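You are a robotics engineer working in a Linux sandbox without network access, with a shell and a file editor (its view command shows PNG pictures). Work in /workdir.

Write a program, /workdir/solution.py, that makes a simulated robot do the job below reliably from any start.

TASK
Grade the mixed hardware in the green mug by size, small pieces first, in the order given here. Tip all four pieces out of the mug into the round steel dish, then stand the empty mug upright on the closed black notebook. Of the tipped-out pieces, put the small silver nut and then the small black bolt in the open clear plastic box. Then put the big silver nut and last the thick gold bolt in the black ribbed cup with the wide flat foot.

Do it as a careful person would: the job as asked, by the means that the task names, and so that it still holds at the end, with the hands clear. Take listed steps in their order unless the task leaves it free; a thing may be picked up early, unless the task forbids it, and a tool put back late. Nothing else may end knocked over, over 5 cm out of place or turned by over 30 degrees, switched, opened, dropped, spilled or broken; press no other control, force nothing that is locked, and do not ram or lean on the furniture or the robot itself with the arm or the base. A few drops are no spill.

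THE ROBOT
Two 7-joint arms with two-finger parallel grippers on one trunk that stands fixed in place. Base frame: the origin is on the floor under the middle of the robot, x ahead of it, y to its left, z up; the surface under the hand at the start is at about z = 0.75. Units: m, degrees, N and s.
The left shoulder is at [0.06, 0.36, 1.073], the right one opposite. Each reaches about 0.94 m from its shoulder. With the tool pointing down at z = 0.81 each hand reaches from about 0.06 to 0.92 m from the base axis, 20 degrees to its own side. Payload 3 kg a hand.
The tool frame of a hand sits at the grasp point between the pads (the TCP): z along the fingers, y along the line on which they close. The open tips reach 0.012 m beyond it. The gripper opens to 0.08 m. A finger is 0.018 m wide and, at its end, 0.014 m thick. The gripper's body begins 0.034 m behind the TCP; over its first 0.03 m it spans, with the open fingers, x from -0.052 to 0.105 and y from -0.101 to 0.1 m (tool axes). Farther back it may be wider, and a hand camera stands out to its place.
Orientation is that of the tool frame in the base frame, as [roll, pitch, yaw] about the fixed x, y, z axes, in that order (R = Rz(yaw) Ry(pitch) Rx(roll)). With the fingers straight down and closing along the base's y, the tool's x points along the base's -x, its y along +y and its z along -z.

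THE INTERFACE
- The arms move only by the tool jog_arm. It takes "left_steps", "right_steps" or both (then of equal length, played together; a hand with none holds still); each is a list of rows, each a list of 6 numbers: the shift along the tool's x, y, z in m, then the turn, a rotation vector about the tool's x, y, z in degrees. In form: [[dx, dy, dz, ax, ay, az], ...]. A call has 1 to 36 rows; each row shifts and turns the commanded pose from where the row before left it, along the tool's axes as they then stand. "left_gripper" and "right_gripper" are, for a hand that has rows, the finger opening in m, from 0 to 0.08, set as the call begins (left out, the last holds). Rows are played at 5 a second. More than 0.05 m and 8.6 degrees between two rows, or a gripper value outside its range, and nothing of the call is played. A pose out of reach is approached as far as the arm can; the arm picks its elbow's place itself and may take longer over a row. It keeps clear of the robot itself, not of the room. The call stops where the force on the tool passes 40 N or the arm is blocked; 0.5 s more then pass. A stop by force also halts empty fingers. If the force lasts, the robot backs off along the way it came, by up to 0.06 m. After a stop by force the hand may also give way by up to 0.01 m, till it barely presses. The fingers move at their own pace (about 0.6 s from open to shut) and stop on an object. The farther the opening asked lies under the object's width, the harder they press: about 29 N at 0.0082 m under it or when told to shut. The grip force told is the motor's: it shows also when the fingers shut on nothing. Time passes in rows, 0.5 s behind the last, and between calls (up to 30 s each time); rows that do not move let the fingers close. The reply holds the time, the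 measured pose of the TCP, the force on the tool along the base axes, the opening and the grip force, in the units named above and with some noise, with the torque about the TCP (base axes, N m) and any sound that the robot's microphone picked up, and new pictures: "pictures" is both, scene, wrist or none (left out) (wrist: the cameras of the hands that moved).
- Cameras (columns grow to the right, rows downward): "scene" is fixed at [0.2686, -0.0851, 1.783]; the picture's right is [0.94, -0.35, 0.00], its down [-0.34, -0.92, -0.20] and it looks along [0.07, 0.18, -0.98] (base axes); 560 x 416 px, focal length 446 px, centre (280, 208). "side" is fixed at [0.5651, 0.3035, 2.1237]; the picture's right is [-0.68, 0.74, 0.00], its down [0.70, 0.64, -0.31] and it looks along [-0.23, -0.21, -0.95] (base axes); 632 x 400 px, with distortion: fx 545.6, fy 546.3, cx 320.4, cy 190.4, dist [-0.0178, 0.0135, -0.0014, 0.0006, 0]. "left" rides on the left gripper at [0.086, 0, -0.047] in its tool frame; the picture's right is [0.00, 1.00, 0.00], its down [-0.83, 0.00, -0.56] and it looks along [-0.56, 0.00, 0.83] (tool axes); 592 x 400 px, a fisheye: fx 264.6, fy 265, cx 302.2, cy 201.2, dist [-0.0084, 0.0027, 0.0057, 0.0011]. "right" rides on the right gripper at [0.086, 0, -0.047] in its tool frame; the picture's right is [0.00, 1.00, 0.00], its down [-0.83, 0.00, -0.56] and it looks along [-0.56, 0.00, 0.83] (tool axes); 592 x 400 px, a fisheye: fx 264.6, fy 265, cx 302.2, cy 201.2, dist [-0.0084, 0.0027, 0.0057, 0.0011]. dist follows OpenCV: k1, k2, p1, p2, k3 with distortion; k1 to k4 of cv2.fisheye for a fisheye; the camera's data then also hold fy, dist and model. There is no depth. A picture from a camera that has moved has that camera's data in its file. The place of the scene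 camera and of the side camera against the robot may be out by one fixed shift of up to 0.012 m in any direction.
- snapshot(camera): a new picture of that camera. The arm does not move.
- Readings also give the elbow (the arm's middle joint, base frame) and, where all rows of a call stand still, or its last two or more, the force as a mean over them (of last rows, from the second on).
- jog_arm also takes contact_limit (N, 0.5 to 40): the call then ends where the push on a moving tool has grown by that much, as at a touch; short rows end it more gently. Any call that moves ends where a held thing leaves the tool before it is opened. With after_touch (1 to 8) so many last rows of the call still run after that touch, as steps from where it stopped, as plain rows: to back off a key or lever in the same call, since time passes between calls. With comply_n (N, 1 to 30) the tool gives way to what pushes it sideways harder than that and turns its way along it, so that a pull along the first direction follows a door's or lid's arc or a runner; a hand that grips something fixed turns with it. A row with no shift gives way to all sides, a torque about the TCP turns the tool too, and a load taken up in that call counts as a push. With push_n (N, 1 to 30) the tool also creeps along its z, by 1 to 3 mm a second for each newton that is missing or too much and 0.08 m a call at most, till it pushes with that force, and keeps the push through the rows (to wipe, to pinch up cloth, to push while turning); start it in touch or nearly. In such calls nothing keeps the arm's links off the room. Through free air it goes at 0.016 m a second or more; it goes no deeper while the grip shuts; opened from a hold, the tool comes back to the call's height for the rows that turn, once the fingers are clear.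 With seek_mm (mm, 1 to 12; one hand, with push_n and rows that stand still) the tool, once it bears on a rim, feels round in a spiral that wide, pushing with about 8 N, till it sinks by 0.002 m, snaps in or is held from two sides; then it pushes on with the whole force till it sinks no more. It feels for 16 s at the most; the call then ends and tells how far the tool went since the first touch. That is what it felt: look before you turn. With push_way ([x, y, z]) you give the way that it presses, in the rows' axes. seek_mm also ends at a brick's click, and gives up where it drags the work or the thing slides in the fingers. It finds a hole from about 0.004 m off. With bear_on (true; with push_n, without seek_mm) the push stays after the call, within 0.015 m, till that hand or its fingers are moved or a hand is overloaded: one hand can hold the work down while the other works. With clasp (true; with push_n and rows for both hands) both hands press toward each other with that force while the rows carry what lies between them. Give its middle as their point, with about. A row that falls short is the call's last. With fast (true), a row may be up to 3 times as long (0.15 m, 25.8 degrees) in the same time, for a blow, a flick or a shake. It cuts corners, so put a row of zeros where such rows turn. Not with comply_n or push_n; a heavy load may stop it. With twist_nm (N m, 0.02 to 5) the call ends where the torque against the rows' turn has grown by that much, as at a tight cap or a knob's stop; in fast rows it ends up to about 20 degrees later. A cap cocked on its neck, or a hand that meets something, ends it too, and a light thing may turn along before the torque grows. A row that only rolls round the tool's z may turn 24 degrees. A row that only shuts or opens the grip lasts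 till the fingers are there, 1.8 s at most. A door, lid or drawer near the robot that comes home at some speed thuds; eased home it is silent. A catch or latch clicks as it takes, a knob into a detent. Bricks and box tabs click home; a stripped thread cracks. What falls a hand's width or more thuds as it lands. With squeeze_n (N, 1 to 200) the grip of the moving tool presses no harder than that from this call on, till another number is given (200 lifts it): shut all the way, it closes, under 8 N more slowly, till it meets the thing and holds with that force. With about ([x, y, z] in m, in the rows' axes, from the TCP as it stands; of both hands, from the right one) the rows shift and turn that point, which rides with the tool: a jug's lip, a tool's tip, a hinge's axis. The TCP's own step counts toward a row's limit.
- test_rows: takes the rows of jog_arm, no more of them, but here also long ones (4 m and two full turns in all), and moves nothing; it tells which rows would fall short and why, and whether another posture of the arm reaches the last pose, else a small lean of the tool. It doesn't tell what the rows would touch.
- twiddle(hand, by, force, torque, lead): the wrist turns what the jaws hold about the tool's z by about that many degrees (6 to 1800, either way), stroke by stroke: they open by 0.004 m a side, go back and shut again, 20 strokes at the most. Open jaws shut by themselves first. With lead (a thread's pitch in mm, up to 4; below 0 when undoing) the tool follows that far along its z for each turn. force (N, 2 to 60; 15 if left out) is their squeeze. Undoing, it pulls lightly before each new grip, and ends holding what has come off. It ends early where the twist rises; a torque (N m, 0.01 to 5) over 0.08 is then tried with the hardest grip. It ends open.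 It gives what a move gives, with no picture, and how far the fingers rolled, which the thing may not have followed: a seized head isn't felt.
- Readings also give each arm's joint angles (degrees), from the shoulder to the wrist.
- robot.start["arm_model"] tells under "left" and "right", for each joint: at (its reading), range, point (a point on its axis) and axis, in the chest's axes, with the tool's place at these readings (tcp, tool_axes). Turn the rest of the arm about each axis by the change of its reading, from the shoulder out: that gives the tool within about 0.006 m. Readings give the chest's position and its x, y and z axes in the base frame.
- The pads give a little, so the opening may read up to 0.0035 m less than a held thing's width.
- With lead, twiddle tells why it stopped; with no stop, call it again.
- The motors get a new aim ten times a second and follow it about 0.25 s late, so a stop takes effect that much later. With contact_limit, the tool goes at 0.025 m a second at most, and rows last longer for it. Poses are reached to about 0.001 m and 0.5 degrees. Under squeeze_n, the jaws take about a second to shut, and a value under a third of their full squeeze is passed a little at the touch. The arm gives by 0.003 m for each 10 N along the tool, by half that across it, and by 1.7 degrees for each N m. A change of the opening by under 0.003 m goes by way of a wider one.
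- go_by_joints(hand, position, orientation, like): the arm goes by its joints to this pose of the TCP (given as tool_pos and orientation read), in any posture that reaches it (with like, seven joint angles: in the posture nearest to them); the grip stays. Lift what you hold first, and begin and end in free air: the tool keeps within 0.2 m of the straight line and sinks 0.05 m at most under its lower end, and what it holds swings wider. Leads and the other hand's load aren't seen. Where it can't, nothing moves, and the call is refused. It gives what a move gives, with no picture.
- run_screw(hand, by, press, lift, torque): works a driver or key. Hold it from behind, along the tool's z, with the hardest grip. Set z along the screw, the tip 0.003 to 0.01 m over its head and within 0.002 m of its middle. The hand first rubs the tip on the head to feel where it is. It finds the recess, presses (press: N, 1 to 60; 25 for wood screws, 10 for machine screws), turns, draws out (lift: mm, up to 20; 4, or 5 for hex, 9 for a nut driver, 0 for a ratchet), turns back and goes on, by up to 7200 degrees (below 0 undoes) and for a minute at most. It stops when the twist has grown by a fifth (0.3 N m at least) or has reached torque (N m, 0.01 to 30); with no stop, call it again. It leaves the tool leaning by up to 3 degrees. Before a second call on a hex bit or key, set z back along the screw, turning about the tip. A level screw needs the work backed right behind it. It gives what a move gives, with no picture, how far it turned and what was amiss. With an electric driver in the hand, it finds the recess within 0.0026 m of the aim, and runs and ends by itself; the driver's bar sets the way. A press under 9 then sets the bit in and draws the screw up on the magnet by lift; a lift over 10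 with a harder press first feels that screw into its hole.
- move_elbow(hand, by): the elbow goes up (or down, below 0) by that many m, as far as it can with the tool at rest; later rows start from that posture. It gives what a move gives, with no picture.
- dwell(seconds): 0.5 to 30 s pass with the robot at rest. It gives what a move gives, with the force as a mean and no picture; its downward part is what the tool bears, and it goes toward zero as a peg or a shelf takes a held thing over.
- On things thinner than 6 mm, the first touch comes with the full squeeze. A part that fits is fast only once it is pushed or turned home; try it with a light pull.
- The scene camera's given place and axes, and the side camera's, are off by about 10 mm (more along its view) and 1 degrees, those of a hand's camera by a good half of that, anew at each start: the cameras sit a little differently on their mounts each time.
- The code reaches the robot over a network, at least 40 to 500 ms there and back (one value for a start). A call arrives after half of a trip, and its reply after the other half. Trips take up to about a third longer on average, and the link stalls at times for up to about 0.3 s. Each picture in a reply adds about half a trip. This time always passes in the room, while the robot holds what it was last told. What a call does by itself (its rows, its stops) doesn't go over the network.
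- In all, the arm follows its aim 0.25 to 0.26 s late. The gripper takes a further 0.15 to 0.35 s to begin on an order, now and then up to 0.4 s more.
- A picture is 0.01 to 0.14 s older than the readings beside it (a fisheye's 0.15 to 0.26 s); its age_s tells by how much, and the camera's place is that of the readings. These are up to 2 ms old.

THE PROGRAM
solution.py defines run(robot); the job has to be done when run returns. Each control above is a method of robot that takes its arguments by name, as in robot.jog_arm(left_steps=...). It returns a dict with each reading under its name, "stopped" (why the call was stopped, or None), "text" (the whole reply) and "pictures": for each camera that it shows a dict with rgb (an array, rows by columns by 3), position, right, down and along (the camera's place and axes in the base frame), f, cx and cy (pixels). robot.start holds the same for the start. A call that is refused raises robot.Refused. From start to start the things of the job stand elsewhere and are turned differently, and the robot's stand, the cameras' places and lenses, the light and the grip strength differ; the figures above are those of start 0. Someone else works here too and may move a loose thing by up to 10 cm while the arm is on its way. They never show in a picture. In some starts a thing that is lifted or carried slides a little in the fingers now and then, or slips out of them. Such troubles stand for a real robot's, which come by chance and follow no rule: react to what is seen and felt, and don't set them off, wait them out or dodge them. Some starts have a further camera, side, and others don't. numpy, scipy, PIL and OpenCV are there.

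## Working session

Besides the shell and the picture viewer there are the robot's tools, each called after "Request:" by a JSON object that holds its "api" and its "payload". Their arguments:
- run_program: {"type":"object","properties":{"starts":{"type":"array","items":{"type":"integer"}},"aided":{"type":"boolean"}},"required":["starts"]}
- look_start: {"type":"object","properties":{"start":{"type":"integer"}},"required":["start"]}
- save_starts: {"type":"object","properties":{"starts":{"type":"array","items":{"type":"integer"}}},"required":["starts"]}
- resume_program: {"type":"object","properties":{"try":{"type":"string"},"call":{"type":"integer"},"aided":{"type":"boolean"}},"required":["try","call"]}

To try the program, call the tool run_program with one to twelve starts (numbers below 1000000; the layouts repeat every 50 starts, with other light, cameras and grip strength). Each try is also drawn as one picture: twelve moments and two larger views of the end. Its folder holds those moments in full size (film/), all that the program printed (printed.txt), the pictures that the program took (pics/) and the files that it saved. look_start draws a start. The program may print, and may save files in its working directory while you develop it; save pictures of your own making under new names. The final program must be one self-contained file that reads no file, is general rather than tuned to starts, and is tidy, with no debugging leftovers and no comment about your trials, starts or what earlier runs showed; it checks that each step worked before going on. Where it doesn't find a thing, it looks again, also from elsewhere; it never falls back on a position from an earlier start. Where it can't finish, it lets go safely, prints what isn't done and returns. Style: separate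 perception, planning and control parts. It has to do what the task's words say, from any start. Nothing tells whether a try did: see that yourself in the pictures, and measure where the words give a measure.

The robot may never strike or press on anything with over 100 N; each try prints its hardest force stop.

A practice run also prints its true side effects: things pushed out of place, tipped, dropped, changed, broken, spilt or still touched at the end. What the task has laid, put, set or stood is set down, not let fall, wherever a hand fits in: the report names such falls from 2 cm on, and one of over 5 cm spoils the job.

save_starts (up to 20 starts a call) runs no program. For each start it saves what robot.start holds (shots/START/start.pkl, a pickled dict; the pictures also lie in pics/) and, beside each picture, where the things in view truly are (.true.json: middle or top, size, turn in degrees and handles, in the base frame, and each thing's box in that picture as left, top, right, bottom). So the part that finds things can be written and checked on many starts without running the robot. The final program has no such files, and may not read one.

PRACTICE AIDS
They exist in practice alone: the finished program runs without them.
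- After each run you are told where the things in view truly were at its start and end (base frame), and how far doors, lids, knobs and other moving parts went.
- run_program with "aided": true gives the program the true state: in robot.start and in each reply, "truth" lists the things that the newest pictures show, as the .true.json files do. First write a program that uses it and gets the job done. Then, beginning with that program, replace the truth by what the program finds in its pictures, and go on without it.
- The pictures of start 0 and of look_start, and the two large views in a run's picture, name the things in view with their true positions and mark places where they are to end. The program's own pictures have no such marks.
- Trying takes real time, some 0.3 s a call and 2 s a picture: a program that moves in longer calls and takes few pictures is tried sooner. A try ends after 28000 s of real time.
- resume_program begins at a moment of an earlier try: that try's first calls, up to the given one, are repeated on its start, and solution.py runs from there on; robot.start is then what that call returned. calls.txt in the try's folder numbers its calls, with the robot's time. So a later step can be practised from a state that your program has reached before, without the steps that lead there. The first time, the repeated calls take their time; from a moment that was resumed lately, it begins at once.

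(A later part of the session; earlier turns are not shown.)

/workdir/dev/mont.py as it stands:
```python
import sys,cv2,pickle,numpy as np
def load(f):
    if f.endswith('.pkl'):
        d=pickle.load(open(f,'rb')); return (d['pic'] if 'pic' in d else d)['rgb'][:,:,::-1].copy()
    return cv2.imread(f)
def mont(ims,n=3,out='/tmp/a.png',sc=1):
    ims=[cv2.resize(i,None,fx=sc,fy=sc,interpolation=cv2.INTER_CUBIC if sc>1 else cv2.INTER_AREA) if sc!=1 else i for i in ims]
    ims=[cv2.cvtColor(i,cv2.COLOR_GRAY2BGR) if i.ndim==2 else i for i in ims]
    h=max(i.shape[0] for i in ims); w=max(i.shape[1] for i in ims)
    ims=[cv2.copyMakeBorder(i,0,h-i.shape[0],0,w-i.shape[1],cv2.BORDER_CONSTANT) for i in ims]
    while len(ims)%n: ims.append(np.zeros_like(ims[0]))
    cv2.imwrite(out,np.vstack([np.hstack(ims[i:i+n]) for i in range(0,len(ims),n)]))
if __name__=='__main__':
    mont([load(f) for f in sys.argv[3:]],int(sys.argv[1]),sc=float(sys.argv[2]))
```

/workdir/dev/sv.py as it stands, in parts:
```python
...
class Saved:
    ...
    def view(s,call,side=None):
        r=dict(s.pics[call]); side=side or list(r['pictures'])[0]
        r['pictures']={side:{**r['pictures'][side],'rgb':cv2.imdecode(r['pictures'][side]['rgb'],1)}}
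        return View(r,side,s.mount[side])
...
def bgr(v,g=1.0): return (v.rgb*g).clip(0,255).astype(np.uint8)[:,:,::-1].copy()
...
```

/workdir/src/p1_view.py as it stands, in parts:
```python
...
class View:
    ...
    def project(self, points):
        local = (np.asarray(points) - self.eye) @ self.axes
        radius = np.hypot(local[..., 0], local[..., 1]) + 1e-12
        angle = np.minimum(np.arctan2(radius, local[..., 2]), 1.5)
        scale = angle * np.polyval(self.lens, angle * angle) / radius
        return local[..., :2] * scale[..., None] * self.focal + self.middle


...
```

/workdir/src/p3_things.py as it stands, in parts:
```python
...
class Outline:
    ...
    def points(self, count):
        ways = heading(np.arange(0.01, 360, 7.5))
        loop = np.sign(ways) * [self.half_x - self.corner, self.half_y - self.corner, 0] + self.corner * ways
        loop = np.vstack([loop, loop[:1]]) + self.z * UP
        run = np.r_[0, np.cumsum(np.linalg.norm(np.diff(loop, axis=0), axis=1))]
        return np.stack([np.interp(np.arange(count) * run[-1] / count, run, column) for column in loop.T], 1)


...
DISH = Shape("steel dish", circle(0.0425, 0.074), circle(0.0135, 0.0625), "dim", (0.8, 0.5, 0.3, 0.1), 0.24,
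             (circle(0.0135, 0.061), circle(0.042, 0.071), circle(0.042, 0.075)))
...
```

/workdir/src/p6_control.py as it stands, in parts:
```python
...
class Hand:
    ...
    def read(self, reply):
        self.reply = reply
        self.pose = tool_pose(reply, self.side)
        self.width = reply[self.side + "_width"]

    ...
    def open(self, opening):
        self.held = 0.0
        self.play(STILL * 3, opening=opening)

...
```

Request:
{"api": "run_program", "payload": {"starts": [102,104,110,135,125,126,139,112], "aided": true}}

```text
start 102: the program ran to its end; ended at 452 s after 124 calls; force stops 0; side effects: none; picture: runs/024_start102/film.png
truly, at the start (base frame, m): mug middle [0.35, -0.198, 0.797], turned -90.0 degrees; steel parts dish middle [0.294, 0.067, 0.771], turned -150.0 degrees; notebook middle [0.589, -0.098, 0.756], turned 96.0 degrees; spares box middle [0.305, 0.292, 0.78], turned 23.0 degrees; short five-millimetre bolt middle [0.331, -0.189, 0.76], turned -85.0 degrees; ten-millimetre nut middle [0.346, -0.162, 0.761], turned -90.0 degrees; ribbed end cap middle [0.551, 0.195, 0.762], turned 150.0 degrees; short eight-millimetre bolt middle [0.371, -0.184, 0.762], turned -90.0 degrees; vented controller lid middle [0.559, 0.328, 0.784], turned -61.0 degrees; yellow bolt middle [0.515, -0.24, 0.768], turned -78.0 degrees; yellow nut middle [0.515, -0.24, 0.764], turned -78.0 degrees; big silver bolt middle [0.55, -0.3, 0.771], turned -78.0 degrees; big silver nut middle [0.55, -0.3, 0.765], turned -78.0 degrees; black controller box middle [0.566, 0.331, 0.766], turned -69.0 degrees; green circuit board middle [0.63, -0.4, 0.76], turned -82.0 degrees; soldering iron middle [0.644, -0.515, 0.793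], turned -90.0 degrees
truly, at the end (base frame, m): mug middle [0.579, -0.111, 0.81], turned -129.0 degrees; steel parts dish middle [0.294, 0.067, 0.771], turned -149.0 degrees; notebook middle [0.589, -0.098, 0.756], turned 96.0 degrees; six-millimetre nut middle [0.328, 0.301, 0.756], turned -46.0 degrees; spares box middle [0.305, 0.292, 0.78], turned 23.0 degrees; short five-millimetre bolt middle [0.264, 0.283, 0.757], turned -88.0 degrees; ten-millimetre nut middle [0.552, 0.198, 0.758], turned -19.0 degrees; ribbed end cap middle [0.551, 0.195, 0.762], turned 150.0 degrees; short eight-millimetre bolt middle [0.544, 0.194, 0.766], turned 12.0 degrees; soldering iron middle [0.644, -0.515, 0.793], turned -90.0 degrees; vented controller lid middle [0.559, 0.328, 0.784], turned -61.0 degrees; soldering iron cord middle [0.581, -0.601, 0.757]; black controller box middle [0.566, 0.331, 0.766], turned -69.0 degrees; big silver bolt middle [0.55, -0.3, 0.771], turned -78.0 degrees; big silver nut middle [0.55, -0.3, 0.765], turned -78.0 degrees; green circuit board middle [0.63, -0.4, 0.76], turned -82.0 degrees
truly, parts that move: controller power button slides from 0 (shut) to 2 (open) mm: -0 at the start, -0 to -0 on the way, -0 at the end
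70 the mug does not stand empty on the notebook: the steel dish has moved; trying again

start 104: the program ran to its end; ended at 399 s after 102 calls; force stops 0; side effects: none; picture: runs/024_start104/film.png
truly, at the start (base frame, m): mug middle [0.35, -0.198, 0.797], turned -90.0 degrees; steel parts dish middle [0.403, 0.142, 0.771], turned -82.0 degrees; notebook middle [0.582, -0.081, 0.756], turned -171.0 degrees; six-millimetre nut middle [0.348, -0.198, 0.759], turned -90.0 degrees; spares box middle [0.372, 0.341, 0.78], turned 75.0 degrees; short five-millimetre bolt middle [0.331, -0.189, 0.76], turned -85.0 degrees; ten-millimetre nut middle [0.346, -0.162, 0.761], turned -90.0 degrees; ribbed end cap middle [0.584, 0.192, 0.762], turned -22.0 degrees; short eight-millimetre bolt middle [0.371, -0.184, 0.762], turned -90.0 degrees; vented controller lid middle [0.559, 0.328, 0.784], turned -61.0 degrees; small black pot middle [0.84, 0.123, 0.767], turned -90.0 degrees; black controller box middle [0.566, 0.331, 0.766], turned -69.0 degrees; yellow bolt middle [0.515, -0.24, 0.768], turned -78.0 degrees; long six-millimetre bolt middle [0.868, 0.24, 0.754], turned 143.0 degrees; yellow nut middle [0.515, -0.24, 0.764], turned -78.0 degrees; six-millimetre washer middle [0.877, 0.172, 0.751], turned -65.0 degrees
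truly, at the end (base frame, m): mug middle [0.572, -0.093, 0.81], turned -130.0 degrees; steel parts dish middle [0.403, 0.142, 0.771], turned -82.0 degrees; notebook middle [0.582, -0.081, 0.756], turned -171.0 degrees; spares box middle [0.372, 0.341, 0.78], turned 75.0 degrees; short five-millimetre bolt middle [0.378, 0.366, 0.757], turned -98.0 degrees; ten-millimetre nut middle [0.587, 0.195, 0.758], turned -104.0 degrees; ribbed end cap middle [0.584, 0.192, 0.762], turned -22.0 degrees; short eight-millimetre bolt middle [0.585, 0.192, 0.766], turned 163.0 degrees; soldering iron middle [0.644, -0.515, 0.793], turned -90.0 degrees; vented controller lid middle [0.559, 0.328, 0.784], turned -61.0 degrees; soldering iron cord middle [0.581, -0.601, 0.757]; black controller box middle [0.566, 0.331, 0.766], turned -69.0 degrees; big silver bolt middle [0.55, -0.3, 0.771], turned -78.0 degrees; big silver nut middle [0.55, -0.3, 0.765], turned -78.0 degrees; green circuit board middle [0.63, -0.4, 0.76], turned -82.0 degrees; soldering iron rest middle [0.65, -0.515, 0.778], turned -90.0 degrees
truly, parts that move: controller power button slides from 0 (shut) to 2 (open) mm: -0 at the start, -0 to -0 on the way, -0 at the end
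75 the mug does not stand empty on the notebook: the steel dish has moved; trying again

start 110: the program ran to its end; ended at 442 s after 115 calls; force stops 0; side effects: none; picture: runs/024_start110/film.png
truly, at the start (base frame, m): mug middle [0.35, -0.298, 0.797], turned -90.0 degrees; steel parts dish middle [0.315, -0.098, 0.771], turned 64.0 degrees; notebook middle [0.56, -0.21, 0.756], turned -90.0 degrees; spares box middle [0.293, 0.388, 0.78], turned -107.0 degrees; short five-millimetre bolt middle [0.331, -0.289, 0.76], turned -85.0 degrees; ten-millimetre nut middle [0.346, -0.262, 0.761], turned -90.0 degrees; ribbed end cap middle [0.55, -0.035, 0.762], turned -48.0 degrees; short eight-millimetre bolt middle [0.371, -0.284, 0.762], turned -90.0 degrees; yellow bolt middle [0.515, -0.34, 0.768], turned -78.0 degrees; yellow nut middle [0.515, -0.34, 0.764], turned -78.0 degrees; big silver bolt middle [0.55, -0.4, 0.771], turned -78.0 degrees; big silver nut middle [0.55, -0.4, 0.765], turned -78.0 degrees; vented controller lid middle [0.559, 0.228, 0.784], turned -61.0 degrees; green circuit board middle [0.63, -0.5, 0.76], turned -82.0 degrees; black controller box middle [0.566, 0.231, 0.766], turned -69.0 degrees; small black pot middle [0.839, 0.023, 0.767], turned -90.0 degrees
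truly, at the end (base frame, m): mug middle [0.549, -0.218, 0.81], turned -139.0 degrees; steel parts dish middle [0.315, -0.098, 0.771], turned 64.0 degrees; notebook middle [0.56, -0.21, 0.756], turned -90.0 degrees; six-millimetre nut middle [0.279, 0.414, 0.756], turned -74.0 degrees; spares box middle [0.293, 0.388, 0.78], turned -107.0 degrees; short five-millimetre bolt middle [0.29, 0.387, 0.757], turned -66.0 degrees; ten-millimetre nut middle [0.551, -0.035, 0.758], turned 33.0 degrees; ribbed end cap middle [0.55, -0.035, 0.762], turned -48.0 degrees; short eight-millimetre bolt middle [0.555, -0.041, 0.766], turned 125.0 degrees; big silver bolt middle [0.55, -0.4, 0.771], turned -78.0 degrees; big silver nut middle [0.55, -0.4, 0.765], turned -78.0 degrees; yellow bolt middle [0.515, -0.34, 0.768], turned -78.0 degrees; yellow nut middle [0.515, -0.34, 0.764], turned -78.0 degrees; soldering iron middle [0.644, -0.615, 0.793], turned -90.0 degrees; green circuit board middle [0.63, -0.5, 0.76], turned -82.0 degrees; black controller box cord middle [0.667, 0.478, 0.764]
truly, parts that move: controller power button slides from 0 (shut) to 2 (open) mm: -0 at the start, -0 to -0 on the way, -0 at the end; touch pad slides from 0 (shut) to 1 (open) mm: -0 at the start, -0 to -0 on the way, -0 at the end
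74 the mug does not stand empty on the notebook: the steel dish has moved; trying again

start 135: the program ran to its end; ended at 436 s after 115 calls; force stops 0; side effects: none; picture: runs/024_start135/film.png
truly, at the start (base frame, m): mug middle [0.35, -0.298, 0.797], turned -90.0 degrees; steel parts dish middle [0.313, -0.118, 0.771], turned 164.0 degrees; notebook middle [0.602, -0.194, 0.756], turned 170.0 degrees; spares box middle [0.288, 0.179, 0.78], turned 64.0 degrees; short five-millimetre bolt middle [0.331, -0.289, 0.76], turned -85.0 degrees; ten-millimetre nut middle [0.346, -0.262, 0.761], turned -90.0 degrees; ribbed end cap middle [0.539, 0.096, 0.762], turned -51.0 degrees; short eight-millimetre bolt middle [0.371, -0.284, 0.762], turned -90.0 degrees; yellow bolt middle [0.515, -0.34, 0.768], turned -78.0 degrees; yellow nut middle [0.515, -0.34, 0.764], turned -78.0 degrees; vented controller lid middle [0.559, 0.228, 0.784], turned -61.0 degrees; big silver bolt middle [0.55, -0.4, 0.771], turned -78.0 degrees; big silver nut middle [0.55, -0.4, 0.765], turned -78.0 degrees; small black pot middle [0.84, 0.023, 0.767], turned -90.0 degrees; black controller box middle [0.566, 0.231, 0.766], turned -69.0 degrees
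truly, at the end (base frame, m): mug middle [0.587, -0.201, 0.81], turned -144.0 degrees; steel parts dish middle [0.313, -0.118, 0.771], turned 163.0 degrees; notebook middle [0.602, -0.194, 0.756], turned 170.0 degrees; spares box middle [0.288, 0.179, 0.78], turned 64.0 degrees; short five-millimetre bolt middle [0.311, 0.201, 0.757], turned 126.0 degrees; ten-millimetre nut middle [0.54, 0.096, 0.762], turned -28.0 degrees; ribbed end cap middle [0.54, 0.097, 0.762], turned -51.0 degrees; short eight-millimetre bolt middle [0.545, 0.104, 0.759], turned -28.0 degrees; big silver bolt middle [0.55, -0.4, 0.771], turned -78.0 degrees; big silver nut middle [0.55, -0.4, 0.765], turned -78.0 degrees; yellow bolt middle [0.515, -0.34, 0.768], turned -78.0 degrees; yellow nut middle [0.515, -0.34, 0.764], turned -78.0 degrees; soldering iron middle [0.644, -0.615, 0.793], turned -90.0 degrees; green circuit board middle [0.63, -0.5, 0.76], turned -82.0 degrees; black controller box cord middle [0.667, 0.478, 0.764]; long six-millimetre bolt middle [0.646, 0.412, 0.754], turned 110.0 degrees
truly, parts that move: controller power button slides from 0 (shut) to 2 (open) mm: -0 at the start, -0 to -0 on the way, -0 at the end; touch pad slides from 0 (shut) to 1 (open) mm: -0 at the start, -0 to -0 on the way, -0 at the end
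73 the mug does not stand empty on the notebook: the steel dish has moved; trying again

start 125: the program ran to its end; ended at 621 s after 168 calls; force stops 0; side effects: none; picture: runs/024_start125/film.png
truly, at the start (base frame, m): mug middle [0.4, -0.298, 0.797], turned -90.0 degrees; steel parts dish middle [0.367, -0.144, 0.771], turned 87.0 degrees; notebook middle [0.59, -0.163, 0.756], turned 178.0 degrees; six-millimetre nut middle [0.398, -0.298, 0.759], turned -90.0 degrees; spares box middle [0.449, 0.408, 0.78], turned -177.0 degrees; short five-millimetre bolt middle [0.381, -0.289, 0.76], turned -85.0 degrees; ten-millimetre nut middle [0.396, -0.262, 0.761], turned -90.0 degrees; ribbed end cap middle [0.645, 0.042, 0.762], turned -10.0 degrees; short eight-millimetre bolt middle [0.421, -0.284, 0.762], turned -90.0 degrees; vented controller lid middle [0.609, 0.228, 0.784], turned -61.0 degrees; yellow bolt middle [0.565, -0.34, 0.768], turned -78.0 degrees; yellow nut middle [0.565, -0.34, 0.764], turned -78.0 degrees; big silver bolt middle [0.6, -0.4, 0.771], turned -78.0 degrees; big silver nut middle [0.6, -0.4, 0.765], turned -78.0 degrees; black controller box middle [0.616, 0.231, 0.766], turned -69.0 degrees; green circuit board middle [0.68, -0.5, 0.76], turned -82.0 degrees
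truly, at the end (base frame, m): mug middle [0.575, -0.172, 0.81], turned -139.0 degrees; steel parts dish middle [0.366, -0.143, 0.771], turned 87.0 degrees; notebook middle [0.59, -0.163, 0.756], turned 178.0 degrees; spares box middle [0.449, 0.408, 0.78], turned -177.0 degrees; short five-millimetre bolt middle [0.475, 0.408, 0.757], turned 5.0 degrees; ten-millimetre nut middle [0.647, 0.041, 0.758], turned -148.0 degrees; ribbed end cap middle [0.645, 0.042, 0.762], turned -10.0 degrees; short eight-millimetre bolt middle [0.64, 0.04, 0.767], turned -11.0 degrees; big silver bolt middle [0.6, -0.4, 0.771], turned -78.0 degrees; big silver nut middle [0.6, -0.4, 0.765], turned -78.0 degrees; yellow bolt middle [0.565, -0.34, 0.768], turned -78.0 degrees; soldering iron middle [0.694, -0.615, 0.793], turned -90.0 degrees; green circuit board middle [0.68, -0.5, 0.76], turned -82.0 degrees
truly, parts that move: controller power button slides from 0 (shut) to 2 (open) mm: -0 at the start, -0 to -0 on the way, -0 at the end
72 the mug does not stand empty on the notebook: the steel dish has moved; trying again
340 the small black bolt is not in the clear box: the fingers have missed the small black bolt; trying again

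start 126: the program ran to its end; ended at 440 s after 117 calls; force stops 0; side effects: none; picture: runs/024_start126/film.png
truly, at the start (base frame, m): mug middle [0.4, -0.298, 0.797], turned -90.0 degrees; steel parts dish middle [0.364, -0.051, 0.771], turned -156.0 degrees; notebook middle [0.625, -0.197, 0.756], turned 87.0 degrees; spares box middle [0.434, 0.285, 0.78], turned -82.0 degrees; short five-millimetre bolt middle [0.381, -0.289, 0.76], turned -85.0 degrees; ten-millimetre nut middle [0.396, -0.262, 0.761], turned -90.0 degrees; ribbed end cap middle [0.802, 0.148, 0.762], turned 88.0 degrees; short eight-millimetre bolt middle [0.421, -0.284, 0.762], turned -90.0 degrees; big silver bolt middle [0.6, -0.4, 0.771], turned -78.0 degrees; big silver nut middle [0.6, -0.4, 0.765], turned -78.0 degrees; yellow bolt middle [0.565, -0.34, 0.768], turned -78.0 degrees; yellow nut middle [0.565, -0.34, 0.764], turned -78.0 degrees; vented controller lid middle [0.609, 0.228, 0.784], turned -61.0 degrees; green circuit board middle [0.68, -0.5, 0.76], turned -82.0 degrees; soldering iron middle [0.694, -0.615, 0.793], turned -90.0 degrees; black controller box middle [0.616, 0.231, 0.766], turned -69.0 degrees
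truly, at the end (base frame, m): mug middle [0.613, -0.203, 0.81], turned -139.0 degrees; steel parts dish middle [0.364, -0.051, 0.771], turned -156.0 degrees; notebook middle [0.625, -0.197, 0.756], turned 87.0 degrees; spares box middle [0.434, 0.285, 0.78], turned -82.0 degrees; ten-millimetre nut middle [0.805, 0.149, 0.762], turned 164.0 degrees; ribbed end cap middle [0.802, 0.148, 0.762], turned 88.0 degrees; short eight-millimetre bolt middle [0.8, 0.14, 0.759], turned 164.0 degrees; big silver bolt middle [0.6, -0.4, 0.771], turned -78.0 degrees; big silver nut middle [0.6, -0.4, 0.765], turned -78.0 degrees; yellow bolt middle [0.565, -0.34, 0.768], turned -78.0 degrees; yellow nut middle [0.565, -0.34, 0.764], turned -78.0 degrees; soldering iron middle [0.694, -0.615, 0.793], turned -90.0 degrees; green circuit board middle [0.68, -0.5, 0.76], turned -82.0 degrees
truly, parts that move: controller power button slides from 0 (shut) to 2 (open) mm: -0 at the start, -0 to -0 on the way, -0 at the end; touch pad slides from 0 (shut) to 1 (open) mm: -0 at the start, -0 to -0 on the way, -0 at the end
73 the mug does not stand empty on the notebook: the steel dish has moved; trying again
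80 the mug does not stand empty on the notebook: the steel dish has moved; trying again
86 the mug does not stand empty on the notebook: the steel dish has moved; trying again
185 the small silver nut is not in the clear box: it has slipped from the fingers; trying again
252 the small black bolt is not in the clear box: it has slipped from the fingers; trying again
374 the thick gold bolt is not in the black cup: it has slipped from the fingers; trying again

start 139: the program ran to its end; ended at 492 s after 127 calls; force stops 0; side effects: none; picture: runs/024_start139/film.png
truly, at the start (base frame, m): mug middle [0.35, -0.248, 0.797], turned -90.0 degrees; steel parts dish middle [0.338, -0.027, 0.771], turned 111.0 degrees; notebook middle [0.608, -0.15, 0.756], turned -6.0 degrees; six-millimetre nut middle [0.348, -0.248, 0.759], turned -90.0 degrees; spares box middle [0.379, 0.392, 0.78], turned -21.0 degrees; short five-millimetre bolt middle [0.331, -0.239, 0.76], turned -85.0 degrees; ten-millimetre nut middle [0.346, -0.212, 0.761], turned -90.0 degrees; ribbed end cap middle [0.497, 0.068, 0.762], turned 101.0 degrees; short eight-millimetre bolt middle [0.371, -0.234, 0.762], turned -90.0 degrees; yellow bolt middle [0.515, -0.29, 0.768], turned -78.0 degrees; yellow nut middle [0.515, -0.29, 0.764], turned -78.0 degrees; big silver bolt middle [0.55, -0.35, 0.771], turned -78.0 degrees; big silver nut middle [0.55, -0.35, 0.765], turned -78.0 degrees; green circuit board middle [0.63, -0.45, 0.76], turned -82.0 degrees; vented controller lid middle [0.559, 0.278, 0.784], turned -61.0 degrees; soldering iron middle [0.644, -0.565, 0.793], turned -90.0 degrees
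truly, at the end (base frame, m): mug middle [0.595, -0.159, 0.81], turned -137.0 degrees; steel parts dish middle [0.338, -0.027, 0.771], turned 111.0 degrees; notebook middle [0.608, -0.15, 0.756], turned -6.0 degrees; six-millimetre nut middle [0.391, 0.388, 0.759], turned 20.0 degrees; spares box middle [0.379, 0.392, 0.78], turned -21.0 degrees; short five-millimetre bolt middle [0.354, 0.402, 0.757], turned -153.0 degrees; ten-millimetre nut middle [0.496, 0.068, 0.758], turned 27.0 degrees; ribbed end cap middle [0.497, 0.068, 0.762], turned 101.0 degrees; short eight-millimetre bolt middle [0.504, 0.066, 0.767], turned 155.0 degrees; soldering iron middle [0.644, -0.565, 0.793], turned -90.0 degrees; big silver bolt middle [0.55, -0.35, 0.771], turned -78.0 degrees; big silver nut middle [0.55, -0.35, 0.765], turned -78.0 degrees; yellow bolt middle [0.515, -0.29, 0.768], turned -78.0 degrees; yellow nut middle [0.515, -0.29, 0.764], turned -78.0 degrees; green circuit board middle [0.63, -0.45, 0.76], turned -82.0 degrees; soldering iron cord middle [0.581, -0.651, 0.757]
truly, parts that move: controller power button slides from 0 (shut) to 2 (open) mm: -0 at the start, -0 to -0 on the way, -0 at the end; touch pad slides from 0 (shut) to 1 (open) mm: -0 at the start, -0 to -0 on the way, -0 at the end
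76 the mug does not stand empty on the notebook: the steel dish has moved; trying again
82 the mug does not stand empty on the notebook: the steel dish has moved; trying again
88 the mug does not stand empty on the notebook: the steel dish has moved; trying again
95 the mug does not stand empty on the notebook: the steel dish has moved; trying again
102 the mug does not stand empty on the notebook: the steel dish has moved; trying again
108 the mug does not stand empty on the notebook: the steel dish has moved; trying again
114 the mug does not stand empty on the notebook: the steel dish has moved; trying again

start 112: the program ran to its end; ended at 523 s after 141 calls; force stops 0; side effects: none; picture: runs/024_start112/film.png
truly, at the start (base frame, m): mug middle [0.35, -0.298, 0.797], turned -90.0 degrees; steel parts dish middle [0.308, -0.096, 0.771], turned -143.0 degrees; notebook middle [0.6, -0.201, 0.756], turned 77.0 degrees; six-millimetre nut middle [0.348, -0.298, 0.759], turned -90.0 degrees; spares box middle [0.303, 0.219, 0.78], turned -129.0 degrees; short five-millimetre bolt middle [0.331, -0.289, 0.76], turned -85.0 degrees; ten-millimetre nut middle [0.346, -0.262, 0.761], turned -90.0 degrees; ribbed end cap middle [0.491, 0.055, 0.762], turned -126.0 degrees; short eight-millimetre bolt middle [0.371, -0.284, 0.762], turned -90.0 degrees; yellow bolt middle [0.515, -0.34, 0.768], turned -78.0 degrees; yellow nut middle [0.515, -0.34, 0.764], turned -78.0 degrees; big silver bolt middle [0.55, -0.4, 0.771], turned -78.0 degrees; big silver nut middle [0.55, -0.4, 0.765], turned -78.0 degrees; green circuit board middle [0.63, -0.5, 0.76], turned -82.0 degrees; soldering iron middle [0.644, -0.615, 0.793], turned -90.0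 degrees
truly, at the end (base frame, m): mug middle [0.592, -0.206, 0.81], turned -139.0 degrees; steel parts dish middle [0.308, -0.096, 0.771], turned -142.0 degrees; notebook middle [0.6, -0.201, 0.756], turned 77.0 degrees; six-millimetre nut middle [0.293, 0.223, 0.756], turned 23.0 degrees; spares box middle [0.303, 0.219, 0.78], turned -129.0 degrees; short five-millimetre bolt middle [0.32, 0.251, 0.757], turned -173.0 degrees; ten-millimetre nut middle [0.491, 0.055, 0.758], turned -35.0 degrees; ribbed end cap middle [0.491, 0.055, 0.762], turned -126.0 degrees; short eight-millimetre bolt middle [0.49, 0.053, 0.766], turned 145.0 degrees; big silver bolt middle [0.55, -0.4, 0.771], turned -78.0 degrees; big silver nut middle [0.55, -0.4, 0.765], turned -78.0 degrees; yellow bolt middle [0.515, -0.34, 0.768], turned -78.0 degrees; yellow nut middle [0.515, -0.34, 0.764], turned -78.0 degrees; soldering iron middle [0.644, -0.615, 0.793], turned -90.0 degrees; green circuit board middle [0.63, -0.5, 0.76], turned -82.0 degrees; controller power button middle [0.528, 0.26, 0.768], slid to -0.0 (shut 0.0, open 0.002)
truly, parts that move: controller power button slides from 0 (shut) to 2 (open) mm: -0 at the start, -0 to -0 on the way, -0 at the end; touch pad slides from 0 (shut) to 1 (open) mm: -0 at the start, -0 to -0 on the way, -0 at the end
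75 the mug does not stand empty on the notebook: the steel dish has moved; trying again
279 the small black bolt is not in the clear box: the fingers have missed the small black bolt; trying again
```

```bash
cd /workdir && grep -H -E "confirm dish|find steel dish 1 |find black notebook 1 " runs/024_*/log.txt | cut -c10-130 | head -60; echo; grep -B9 -A14 "slipped" runs/024_start126/log.txt | cut -c1-170
```

```text
start102/log.txt: 13  67.2 find steel dish 1 r0.12 z750 0.63 at [294.  66.] err [ 0. -1.]
start102/log.txt: 14  70.2 confirm dish 0.07
start102/log.txt: 15  73.0 find steel dish 1 r0.12 z750 0.63 at [294.   66.4] err [ 0.  -0.6]
start102/log.txt: 22 100.2 find black notebook 1 r0.12 z750 0.78 at [588.8 -98.8] err [-0.2 -0.8]
start102/log.txt: 27 113.9 find black notebook 1 r0.12 z750 0.59 at [588.8 -94. ] err [-0.2  4. ]
start104/log.txt: 13  71.3 find steel dish 1 r0.12 z751 0.50 at [402.8 142. ] err [-0.2  0. ]
start104/log.txt: 14  75.0 confirm dish 0.04
start104/log.txt: 15  78.4 find steel dish 1 r0.12 z751 0.47 at [402.8 142. ] err [-0.2  0. ]
start104/log.txt: 22 108.2 find black notebook 1 r0.12 z751 0.83 at [580.  -81.2] err [-2.  -0.2]
start104/log.txt: 27 122.8 find black notebook 1 r0.12 z751 0.66 at [580.8 -81.2] err [-1.2 -0.2]
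start110/log.txt: 13  70.1 find steel dish 1 r0.12 z751 0.58 at [314.4 -98. ] err [-0.6  0. ]
start110/log.txt: 14  73.8 confirm dish 0.09
start110/log.txt: 15  77.0 find steel dish 1 r0.12 z751 0.60 at [314.4 -98. ] err [-0.6  0. ]
start110/log.txt: 22 105.2 find black notebook 1 r0.12 z751 0.84 at [ 557.6 -210.8] err [-2.4 -0.8]
start110/log.txt: 27 119.3 find black notebook 1 r0.12 z751 0.66 at [ 559.6 -210. ] err [-0.4 -0. ]
start112/log.txt: 13  70.9 find steel dish 1 r0.12 z751 0.46 at [308.8 -96.4] err [ 0.8 -0.4]
start112/log.txt: 14  74.8 confirm dish 0.10
start112/log.txt: 15  78.1 find steel dish 1 r0.12 z751 0.46 at [308.8 -96.4] err [ 0.8 -0.4]
start112/log.txt: 22 106.5 find black notebook 1 r0.12 z751 0.76 at [ 600.4 -202. ] err [ 0.4 -1. ]
start112/log.txt: 27 121.0 find black notebook 1 r0.12 z751 0.58 at [ 601.6 -197.2] err [1.6 3.8]
start125/log.txt: 13  68.6 find steel dish 1 r0.12 z751 0.50 at [ 366.4 -143.6] err [-0.6  0.4]
start125/log.txt: 14  72.1 confirm dish 0.02
start125/log.txt: 15  75.3 find steel dish 1 r0.12 z751 0.48 at [ 366.4 -143.6] err [-0.6  0.4]
start125/log.txt: 22 102.7 find black notebook 1 r0.12 z751 0.83 at [ 586.  -163.2] err [-4.  -0.2]
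start125/log.txt: 27 116.3 find black notebook 1 r0.12 z751 0.61 at [ 588.8 -163.2] err [-1.2 -0.2]
start126/log.txt: 13  69.0 find steel dish 1 r0.12 z750 0.37 at [368.4 -64.4] err [  4.4 -13.4]
start126/log.txt: 14  72.7 confirm dish 0.04
start126/log.txt: 15  76.0 find steel dish 1 r0.12 z750 0.34 at [366. -54.] err [ 2. -3.]
start126/log.txt: 16  79.5 confirm dish 0.08
start126/log.txt: 17  82.4 find steel dish 1 r0.12 z750 0.36 at [371.2 -54.4] err [ 7.2 -3.4]
start126/log.txt: 18  85.6 confirm dish 0.04
start126/log.txt: 19  89.0 find steel dish 1 r0.12 z750 0.37 at [369.6 -58. ] err [ 5.6 -7. ]
start126/log.txt: 26 116.9 find black notebook 1 r0.12 z750 0.74 at [ 622.8 -197.6] err [-2.2 -0.6]
start126/log.txt: 31 131.2 find black notebook 1 r0.12 z750 0.54 at [ 624.8 -192. ] err [-0.2  5. ]
start135/log.txt: 13  69.5 find steel dish 1 r0.12 z750 0.54 at [ 311.2 -118.4] err [-1.8 -0.4]
start135/log.txt: 14  73.1 confirm dish 0.08
start135/log.txt: 15  76.3 find steel dish 1 r0.12 z750 0.54 at [ 310.4 -117.6] err [-2.6  0.4]
start135/log.txt: 22 104.2 find black notebook 1 r0.12 z750 0.73 at [ 598.  -193.2] err [-4.   0.8]
start135/log.txt: 27 118.4 find black notebook 1 r0.12 z750 0.53 at [ 600.  -193.2] err [-2.   0.8]
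start139/log.txt: 13  72.2 find steel dish 1 r0.12 z750 0.33 at [342. -38.] err [  4. -11.]
start139/log.txt: 14  76.0 confirm dish 0.05
start139/log.txt: 15  78.7 find steel dish 1 r0.12 z750 0.28 at [338.  -29.2] err [-0.  -2.2]
start139/log.txt: 16  82.1 confirm dish 0.10
start139/log.txt: 17  84.7 find steel dish 1 r0.12 z750 0.32 at [343.2 -29.2] err [ 5.2 -2.2]
start139/log.txt: 18  88.1 confirm dish 0.06
start139/log.txt: 19  91.6 find steel dish 1 r0.12 z750 0.34 at [341.6 -37.6] err [  3.6 -10.6]
start139/log.txt: 20  95.3 confirm dish 0.04
start139/log.txt: 21  97.9 find steel dish 1 r0.12 z750 0.29 at [337.6 -28.8] err [-0.4 -1.8]
start139/log.txt: 22 102.0 confirm dish 0.10
start139/log.txt: 23 104.7 find steel dish 1 r0.12 z750 0.33 at [342.4 -32.4] err [ 4.4 -5.4]
start139/log.txt: 24 107.8 confirm dish 0.09
start139/log.txt: 25 110.9 find steel dish 1 r0.12 z750 0.31 at [338.  -28.8] err [-0.  -1.8]
start139/log.txt: 26 114.3 confirm dish 0.10
start139/log.txt: 27 116.9 find steel dish 1 r0.12 z750 0.33 at [339.2 -28.4] err [ 1.2 -1.4]
start139/log.txt: 34 145.3 find black notebook 1 r0.12 z750 0.78 at [ 605.6 -149.2] err [-2.4  0.8]
start139/log.txt: 39 160.3 find black notebook 1 r0.12 z750 0.57 at [ 611.2 -149.2] err [3.2 0.8]

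 37 157.8 grasp small silver nut firm cost 5.6 width 10.1 open 13.5 at [413.2 -44.7 777.1] lean 0 0.2s
 38 172.4   . l jog 35 {'left_gripper': 0.013526651346855132} [413.2 -44.6 810.7] w13.7 f [-0.2  1.1  0.4] q [ 36  25  12 129 -12  27  63] PIC 
 39 174.4   . l jog 6 {'contact_limit': 3.0} [413.4 -45.2 788.2] w13.7 f [-0.8  0.1 -0.3] q [ 37  28  11 128 -13  24  64]  
 40 176.8   . l jog 7 {'contact_limit': 3.0} [412.8 -44.8 778.1] w13.7 f [-0.6  0.2  0. ] q [ 37  30  10 128 -13  22  64]  stopped in row 7 (left hand): the force on the 
 41 177.6   . l jog 1  [413.3 -44.6 780.3] w13.7 f [ 0.1 -0.3  0.6] q [ 37  30  11 128 -12  23  63]  
 42 179.2   . l jog 3 {'left_gripper': 0.0} [413.3 -44.6 780.2] w9.4 f [-0.4 -0.3 -0.1] q [ 37  30  11 128 -12  23  63]  
 43 180.5   . l jog 3  [413.2 -44.6 808.7] w9.4 f [-1.3  0.7 -1.1] q [ 36  25  11 129 -11  26  63]  
 44 183.9   . l jog 17  [453.5 259.6 878.9] w0.0 f [ 0.   0.2 -0.7] q [  7   0   8 150  -4  37 -15] PIC stopped in row 14 (left hand): the held thing left the tool; the c
 45 184.9   . l jog 1  [453.8 258.7 879.1] w0.0 f [0.3 0.6 0.4] q [  7   0   8 150  -4  37 -15]  
 45 184.9 PRINT the small silver nut is not in the clear box: it has slipped from the fingers; trying again
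 46 190.2   . l jog 20 {'left_gripper': 0.08} [439.4 311.2 839.5] w80.2 f [0.4 0.  0.2] q [  3   3   4 157  26  23  60] PIC 
 47 193.6   . l jog 13 {'left_gripper': 0.08} [457.9 293.2 840.4] w80.2 f [ 0.5 -0.2 -0.2] q [  2   7   6 150   7  33  22] PIC 
 48 196.9   . l jog 13 {'left_gripper': 0.08} [454.2 267.9 839.1] w80.2 f [ 0.8  0.7 -0.5] q [  4   7   9 149 -10  33 -16] PIC 
 49 200.3   . l jog 13 {'left_gripper': 0.08} [430.1 257.9 840.3] w80.2 f [ 1.4  0.6 -0.5] q [  4   3  12 157 -26  24 -56] PIC 
 50 203.7   . l jog 13 {'left_gripper': 0.08} [410.  273.6 839.3] w80.2 f [-0.2 -0.9  0.2] q [  -3    0   11  165  -40    9 -106] PIC 
 50 203.7 find clear box 5 r0.03 z750 0.50 at [433.6 284.8] err [-0.4 -0.2]
 50 203.7 piece clear box | small silver nut 0.43 tilt 1 at [-12.  -47.5   2.6] err [ 0.6  0.3 -0.1]
 51 211.0   . l jog 19 {'left_gripper': 0.08} [346.6 -29.1 820.1] w80.2 f [ 0.1 -1.4  0.5] q [  32   18   16  145  -29    9 -156] PIC 
 52 214.4   . l jog 13 {'left_gripper': 0.08} [338.2 -54.4 821.4] w80.2 f [ 0.1  0.  -0.7] q [ 50  18   5 139 -31  20 -90] PIC 
 53 217.8   . l jog 13 {'left_gripper': 0.08} [352.9 -74.  821.8] w80.2 f [-0.1 -0.1 -0.5] q [ 58  23   0 128 -15  35 -46] PIC 
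 54 221.1   . l jog 13 {'left_gripper': 0.08} [377.8 -73.9 820.1] w80.2 f [-0.1  0.5 -0.2] q [ 58  26  -4 122   2  42  -6] PIC 
 55 224.5   . l jog 13 {'left_gripper': 0.08} [391.1 -51.9 821. ] w80.2 f [0.2 0.5 0.8] q [ 60  24 -10 126  19  38  34] PIC 
 55 224.5 find steel dish 5 r0.03 z750 0.78 at [364.4 -50.8] err [0.4 0.2]
 55 224.5 piece steel dish | small black bolt 1.07 tilt 92 at [-26.8  -1.1   3.8] err [0.6 0.1 0.6]
--
 57 236.6   . l jog 6 {'contact_limit': 3.0} [337.8 -52.4 786. ] w19.0 f [ 0.5 -0.5 -1.1] q [ 54  24   2 137  -1  19 -33]  
 58 238.4   . l jog 6 {'contact_limit': 3.0} [337.3 -51.6 776.5] w19.0 f [0.4 0.4 0.4] q [ 54  26   2 136  -2  18 -33]  
 59 240.8   . l jog 3 {'left_gripper': 0.0} [337.4 -51.5 776.6] w3.8 f [ 0.4 -0.6  0.3] q [ 55  26   1 136  -2  18 -32]  
 60 242.0   . l jog 3  [337.1 -51.7 810.5] w3.8 f [ 0.1 -0.7  0. ] q [ 54  20   2 138  -2  22 -33]  
 61 246.1   . l jog 17  [455.1 270.  879.4] w3.8 f [ 0.5 -0.2  0.2] q [ 30   1 -16 149  -5  40 -16] PIC 
 61 246.1 find clear box 1 r0.12 z750 0.40 at [434.  284.8] err [-0.  -0.2]
 61 246.1 release clear box at [ 0.5 -0.  25.5] tips 13.5 lean 0 0.9s
 62 251.4   . l jog 13  [438.7 281.5 855.3] w0.0 f [-0.4  0.1 -0.3] q [ 28   0 -17 159   0  22 -63] PIC stopped in row 9 (left hand): the held thing left the tool; the co
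 63 252.4   . l jog 1  [438.7 281.5 855.2] w0.0 f [ 0.1 -0.2 -0.1] q [ 28   0 -17 159   0  22 -63]  
 63 252.4 PRINT the small black bolt is not in the clear box: it has slipped from the fingers; trying again
 64 257.9   . l jog 20 {'left_gripper': 0.08} [404.4 281.9 838.3] w80.0 f [-0.1  0.3 -0.3] q [  26   -1  -16  167  -22    9 -140] PIC 
 65 261.2   . l jog 13 {'left_gripper': 0.08} [423.  260.2 839.9] w80.0 f [0.  0.6 0.4] q [ 26   2 -12 160 -30  19 -71] PIC 
 66 264.6   . l jog 13 {'left_gripper': 0.08} [448.2 263.  840.2] w80.0 f [-0.2 -0.4  0. ] q [ 27   6 -12 151 -10  31 -32] PIC 
 67 268.0   . l jog 13 {'left_gripper': 0.08} [461.3 284.8 838.7] w80.0 f [0.1 0.1 0. ] q [ 25   8 -14 148   6  34   6] PIC 
 68 271.3   . l jog 13 {'left_gripper': 0.08} [447.4 308.2 839.8] w80.0 f [-0.9 -0.3  0.5] q [ 23   5 -16 154  23  28  45] PIC 
 68 271.3 find clear box 5 r0.03 z750 0.48 at [434.  284.8] err [-0.  -0.2]
 68 271.3 piece clear box | small black bolt 1.02 tilt 97 at [  4.6 -47.8   4.1] err [0.6 0.  0.3]
 68 271.3 piece clear box | small silver nut 0.44 tilt 2 at [-12.4 -47.5   3.9] err [0.6 0.3 1.1]
 69 279.6   . l jog 17 {'left_gripper': 0.08} [386.2 -35.3 821.7] w80.0 f [-0.1  0.8 -1.1] q [ 45  21   4 133  18  28  68] PIC 
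 70 282.9   . l jog 13 {'left_gripper': 0.08} [388.8 -62.3 820.8] w80.0 f [-0.1 -0.6 -0.4] q [ 42  26   9 123   1  40  27] PIC 
 71 286.3   . l jog 13 {'left_gripper': 0.08} [368.3 -76.6 821.8] w80.0 f [ 0.   0.1 -0.9] q [ 40  26  15 123 -16  42 -13] PIC 
 72 289.7   . l jog 13 {'left_gripper': 0.08} [345.3 -68.8 820. ] w80.0 f [-0.8  0.9  0.9] q [ 36  23  21 131 -34  34 -54] PIC 
 73 293.1   . l jog 13 {'left_gripper': 0.08} [339.  -43.4 820.5] w80.0 f [0.6 0.9 0.5] q [  27   20   24  140  -47   19 -102] PIC 
 73 293.1 find steel dish 5 r0.03 z750 0.74 at [365.2 -50. ] err [1.2 1. ]
--
 91 355.0 piece steel dish | thick gold bolt 0.78 tilt 94 at [21.5 36.8  5.7] err [-0.1  1.   0.5]
 91 355.0 grasp thick gold bolt firm cost 5.6 width 16.8 open 28.6 at [389.1 -30.8 777.1] lean 0 0.3s
 92 363.1   . l jog 23 {'left_gripper': 0.028563285806262124} [388.5 -30.8 810.4] w28.8 f [ 0.4  0.  -0.1] q [ 26  24  21 134 -20  26 -44] PIC 
 93 364.9   . l jog 5 {'contact_limit': 3.0} [388.9 -31.4 791. ] w28.8 f [-0.2  0.  -0.6] q [ 28  26  19 133 -22  23 -42]  
 94 367.4   . l jog 8 {'contact_limit': 3.0} [389.5 -31.1 777.5] w28.8 f [-0.4 -0.1  1.3] q [ 29  28  18 133 -24  21 -41]  
 95 369.4   . l jog 3 {'left_gripper': 0.0} [389.4 -31.1 777.5] w13.7 f [-0.8  0.4 -0.7] q [ 29  28  18 133 -24  21 -41]  
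 96 370.8   . l jog 3  [389.2 -31.  809.7] w13.7 f [-0.3 -0.4 -0.3] q [ 26  24  22 134 -19  26 -45]  
 97 372.8   . l jog 21  [512.3  13.2 850.7] w0.1 f [ 1.3  0.  -0.9] q [ 19  24  18 123 -13  35 -42] PIC stopped in row 7 (left hand): the held thing left the tool; the co
 98 373.9   . l jog 1  [510.7  12.2 851. ] w0.1 f [0.8 0.3 0.7] q [ 19  24  19 123 -13  35 -42]  
 98 373.9 PRINT the thick gold bolt is not in the black cup: it has slipped from the fingers; trying again
 99 378.8   . l jog 17 {'left_gripper': 0.08} [483.9  12.4 827.4] w80.0 f [ 0.8 -0.2  0.9] q [  11   26   26  130  -43   25 -107] PIC 
100 382.2   . l jog 13 {'left_gripper': 0.08} [496.9 -10.2 826.6] w80.0 f [-0.4 -0.2  0.2] q [ 24  29  18 120 -31  38 -57] PIC 
101 385.5   . l jog 13 {'left_gripper': 0.08} [521.6 -11.6 827.4] w80.0 f [0.7 0.3 0.4] q [ 28  33  12 110 -14  49 -16] PIC 
102 388.9   . l jog 13 {'left_gripper': 0.08} [537.3   8.9 827.1] w80.0 f [-0.4  0.2 -0.1] q [ 30  32   6 110   2  47  26] PIC 
103 392.3   . l jog 13 {'left_gripper': 0.08} [527.8  32.1 827.8] w80.0 f [-0.5  0.  -0.8] q [ 33  27   0 121  17  35  69] PIC 
103 392.3 piece table | thick gold bolt 0.69 tilt 94 at [ 22.  -26.    5.5] err [0.7 0.2 0.7]
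103 392.3 grasp thick gold bolt firm cost 0.1 width 8.3 open 18.4 at [532.7 -13.8 763.6] lean 0 0.3s
104 401.2   . l jog 31 {'left_gripper': 0.018429924578307597} [532.7 -13.2 780.6] w18.3 f [-0.1 -0.7  0.9] q [ 15  39  22 113 -27  32 -76] PIC 
105 402.4   . l jog 2 {'contact_limit': 3.0} [532.4 -14.5 777.2] w18.3 f [-0.7 -0.3  1.2] q [ 16  39  22 113 -27  32 -76]  
106 404.7   . l jog 8 {'contact_limit': 3.0} [532.9 -13.3 764.2] w18.3 f [-0.5  0.1 -0.9] q [ 16  41  21 112 -28  32 -76]  
107 406.5   . l jog 3 {'left_gripper': 0.0} [533.  -13.4 764.1] w6.7 f [ 0.5  0.2 -0.2] q [ 16  41  22 112 -27  32 -76]  
108 407.6   . l jog 2  [532.7 -13.  781.1] w6.7 f [-0.3 -0.3  0.3] q [ 15  39  23 113 -26  33 -77]  
109 412.0   . l jog 19  [839.4 126.1 847.6] w6.7 f [-0.3 -0.8 -0.4] q [ 16  59   3  63  -9  45 -15] PIC 
109 412.0 find black cup 1 r0.12 z750 0.92 at [802.8 148.8] err [0.8 0.8]
```

```bash
cd /workdir && cat > /tmp/a.py <<'EOF'
exec(open('/workdir/dev/sv.py').read())
ims=[]
for n,c in (('024_start126',13),('024_start139',13),('024_start135',13),('024_start135',14)):
    S=Saved(n); v=S.view(c); im=bgr(v,1.1); im[v.clear==0]//=2
    e=[e for e in S.things if e[1]==13][0]
    for o in (DISH.top,DISH.base):
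        cv2.polylines(im,[v.project(e[6][0]+o.points(60)).astype(np.int32)],True,(0,0,255),1)
    ims.append(im)
cv2.imwrite('/tmp/a.png',np.vstack([np.hstack(ims[:2]),np.hstack(ims[2:])]))
EOF
python3 /tmp/a.py
```

```text
(no output)
```

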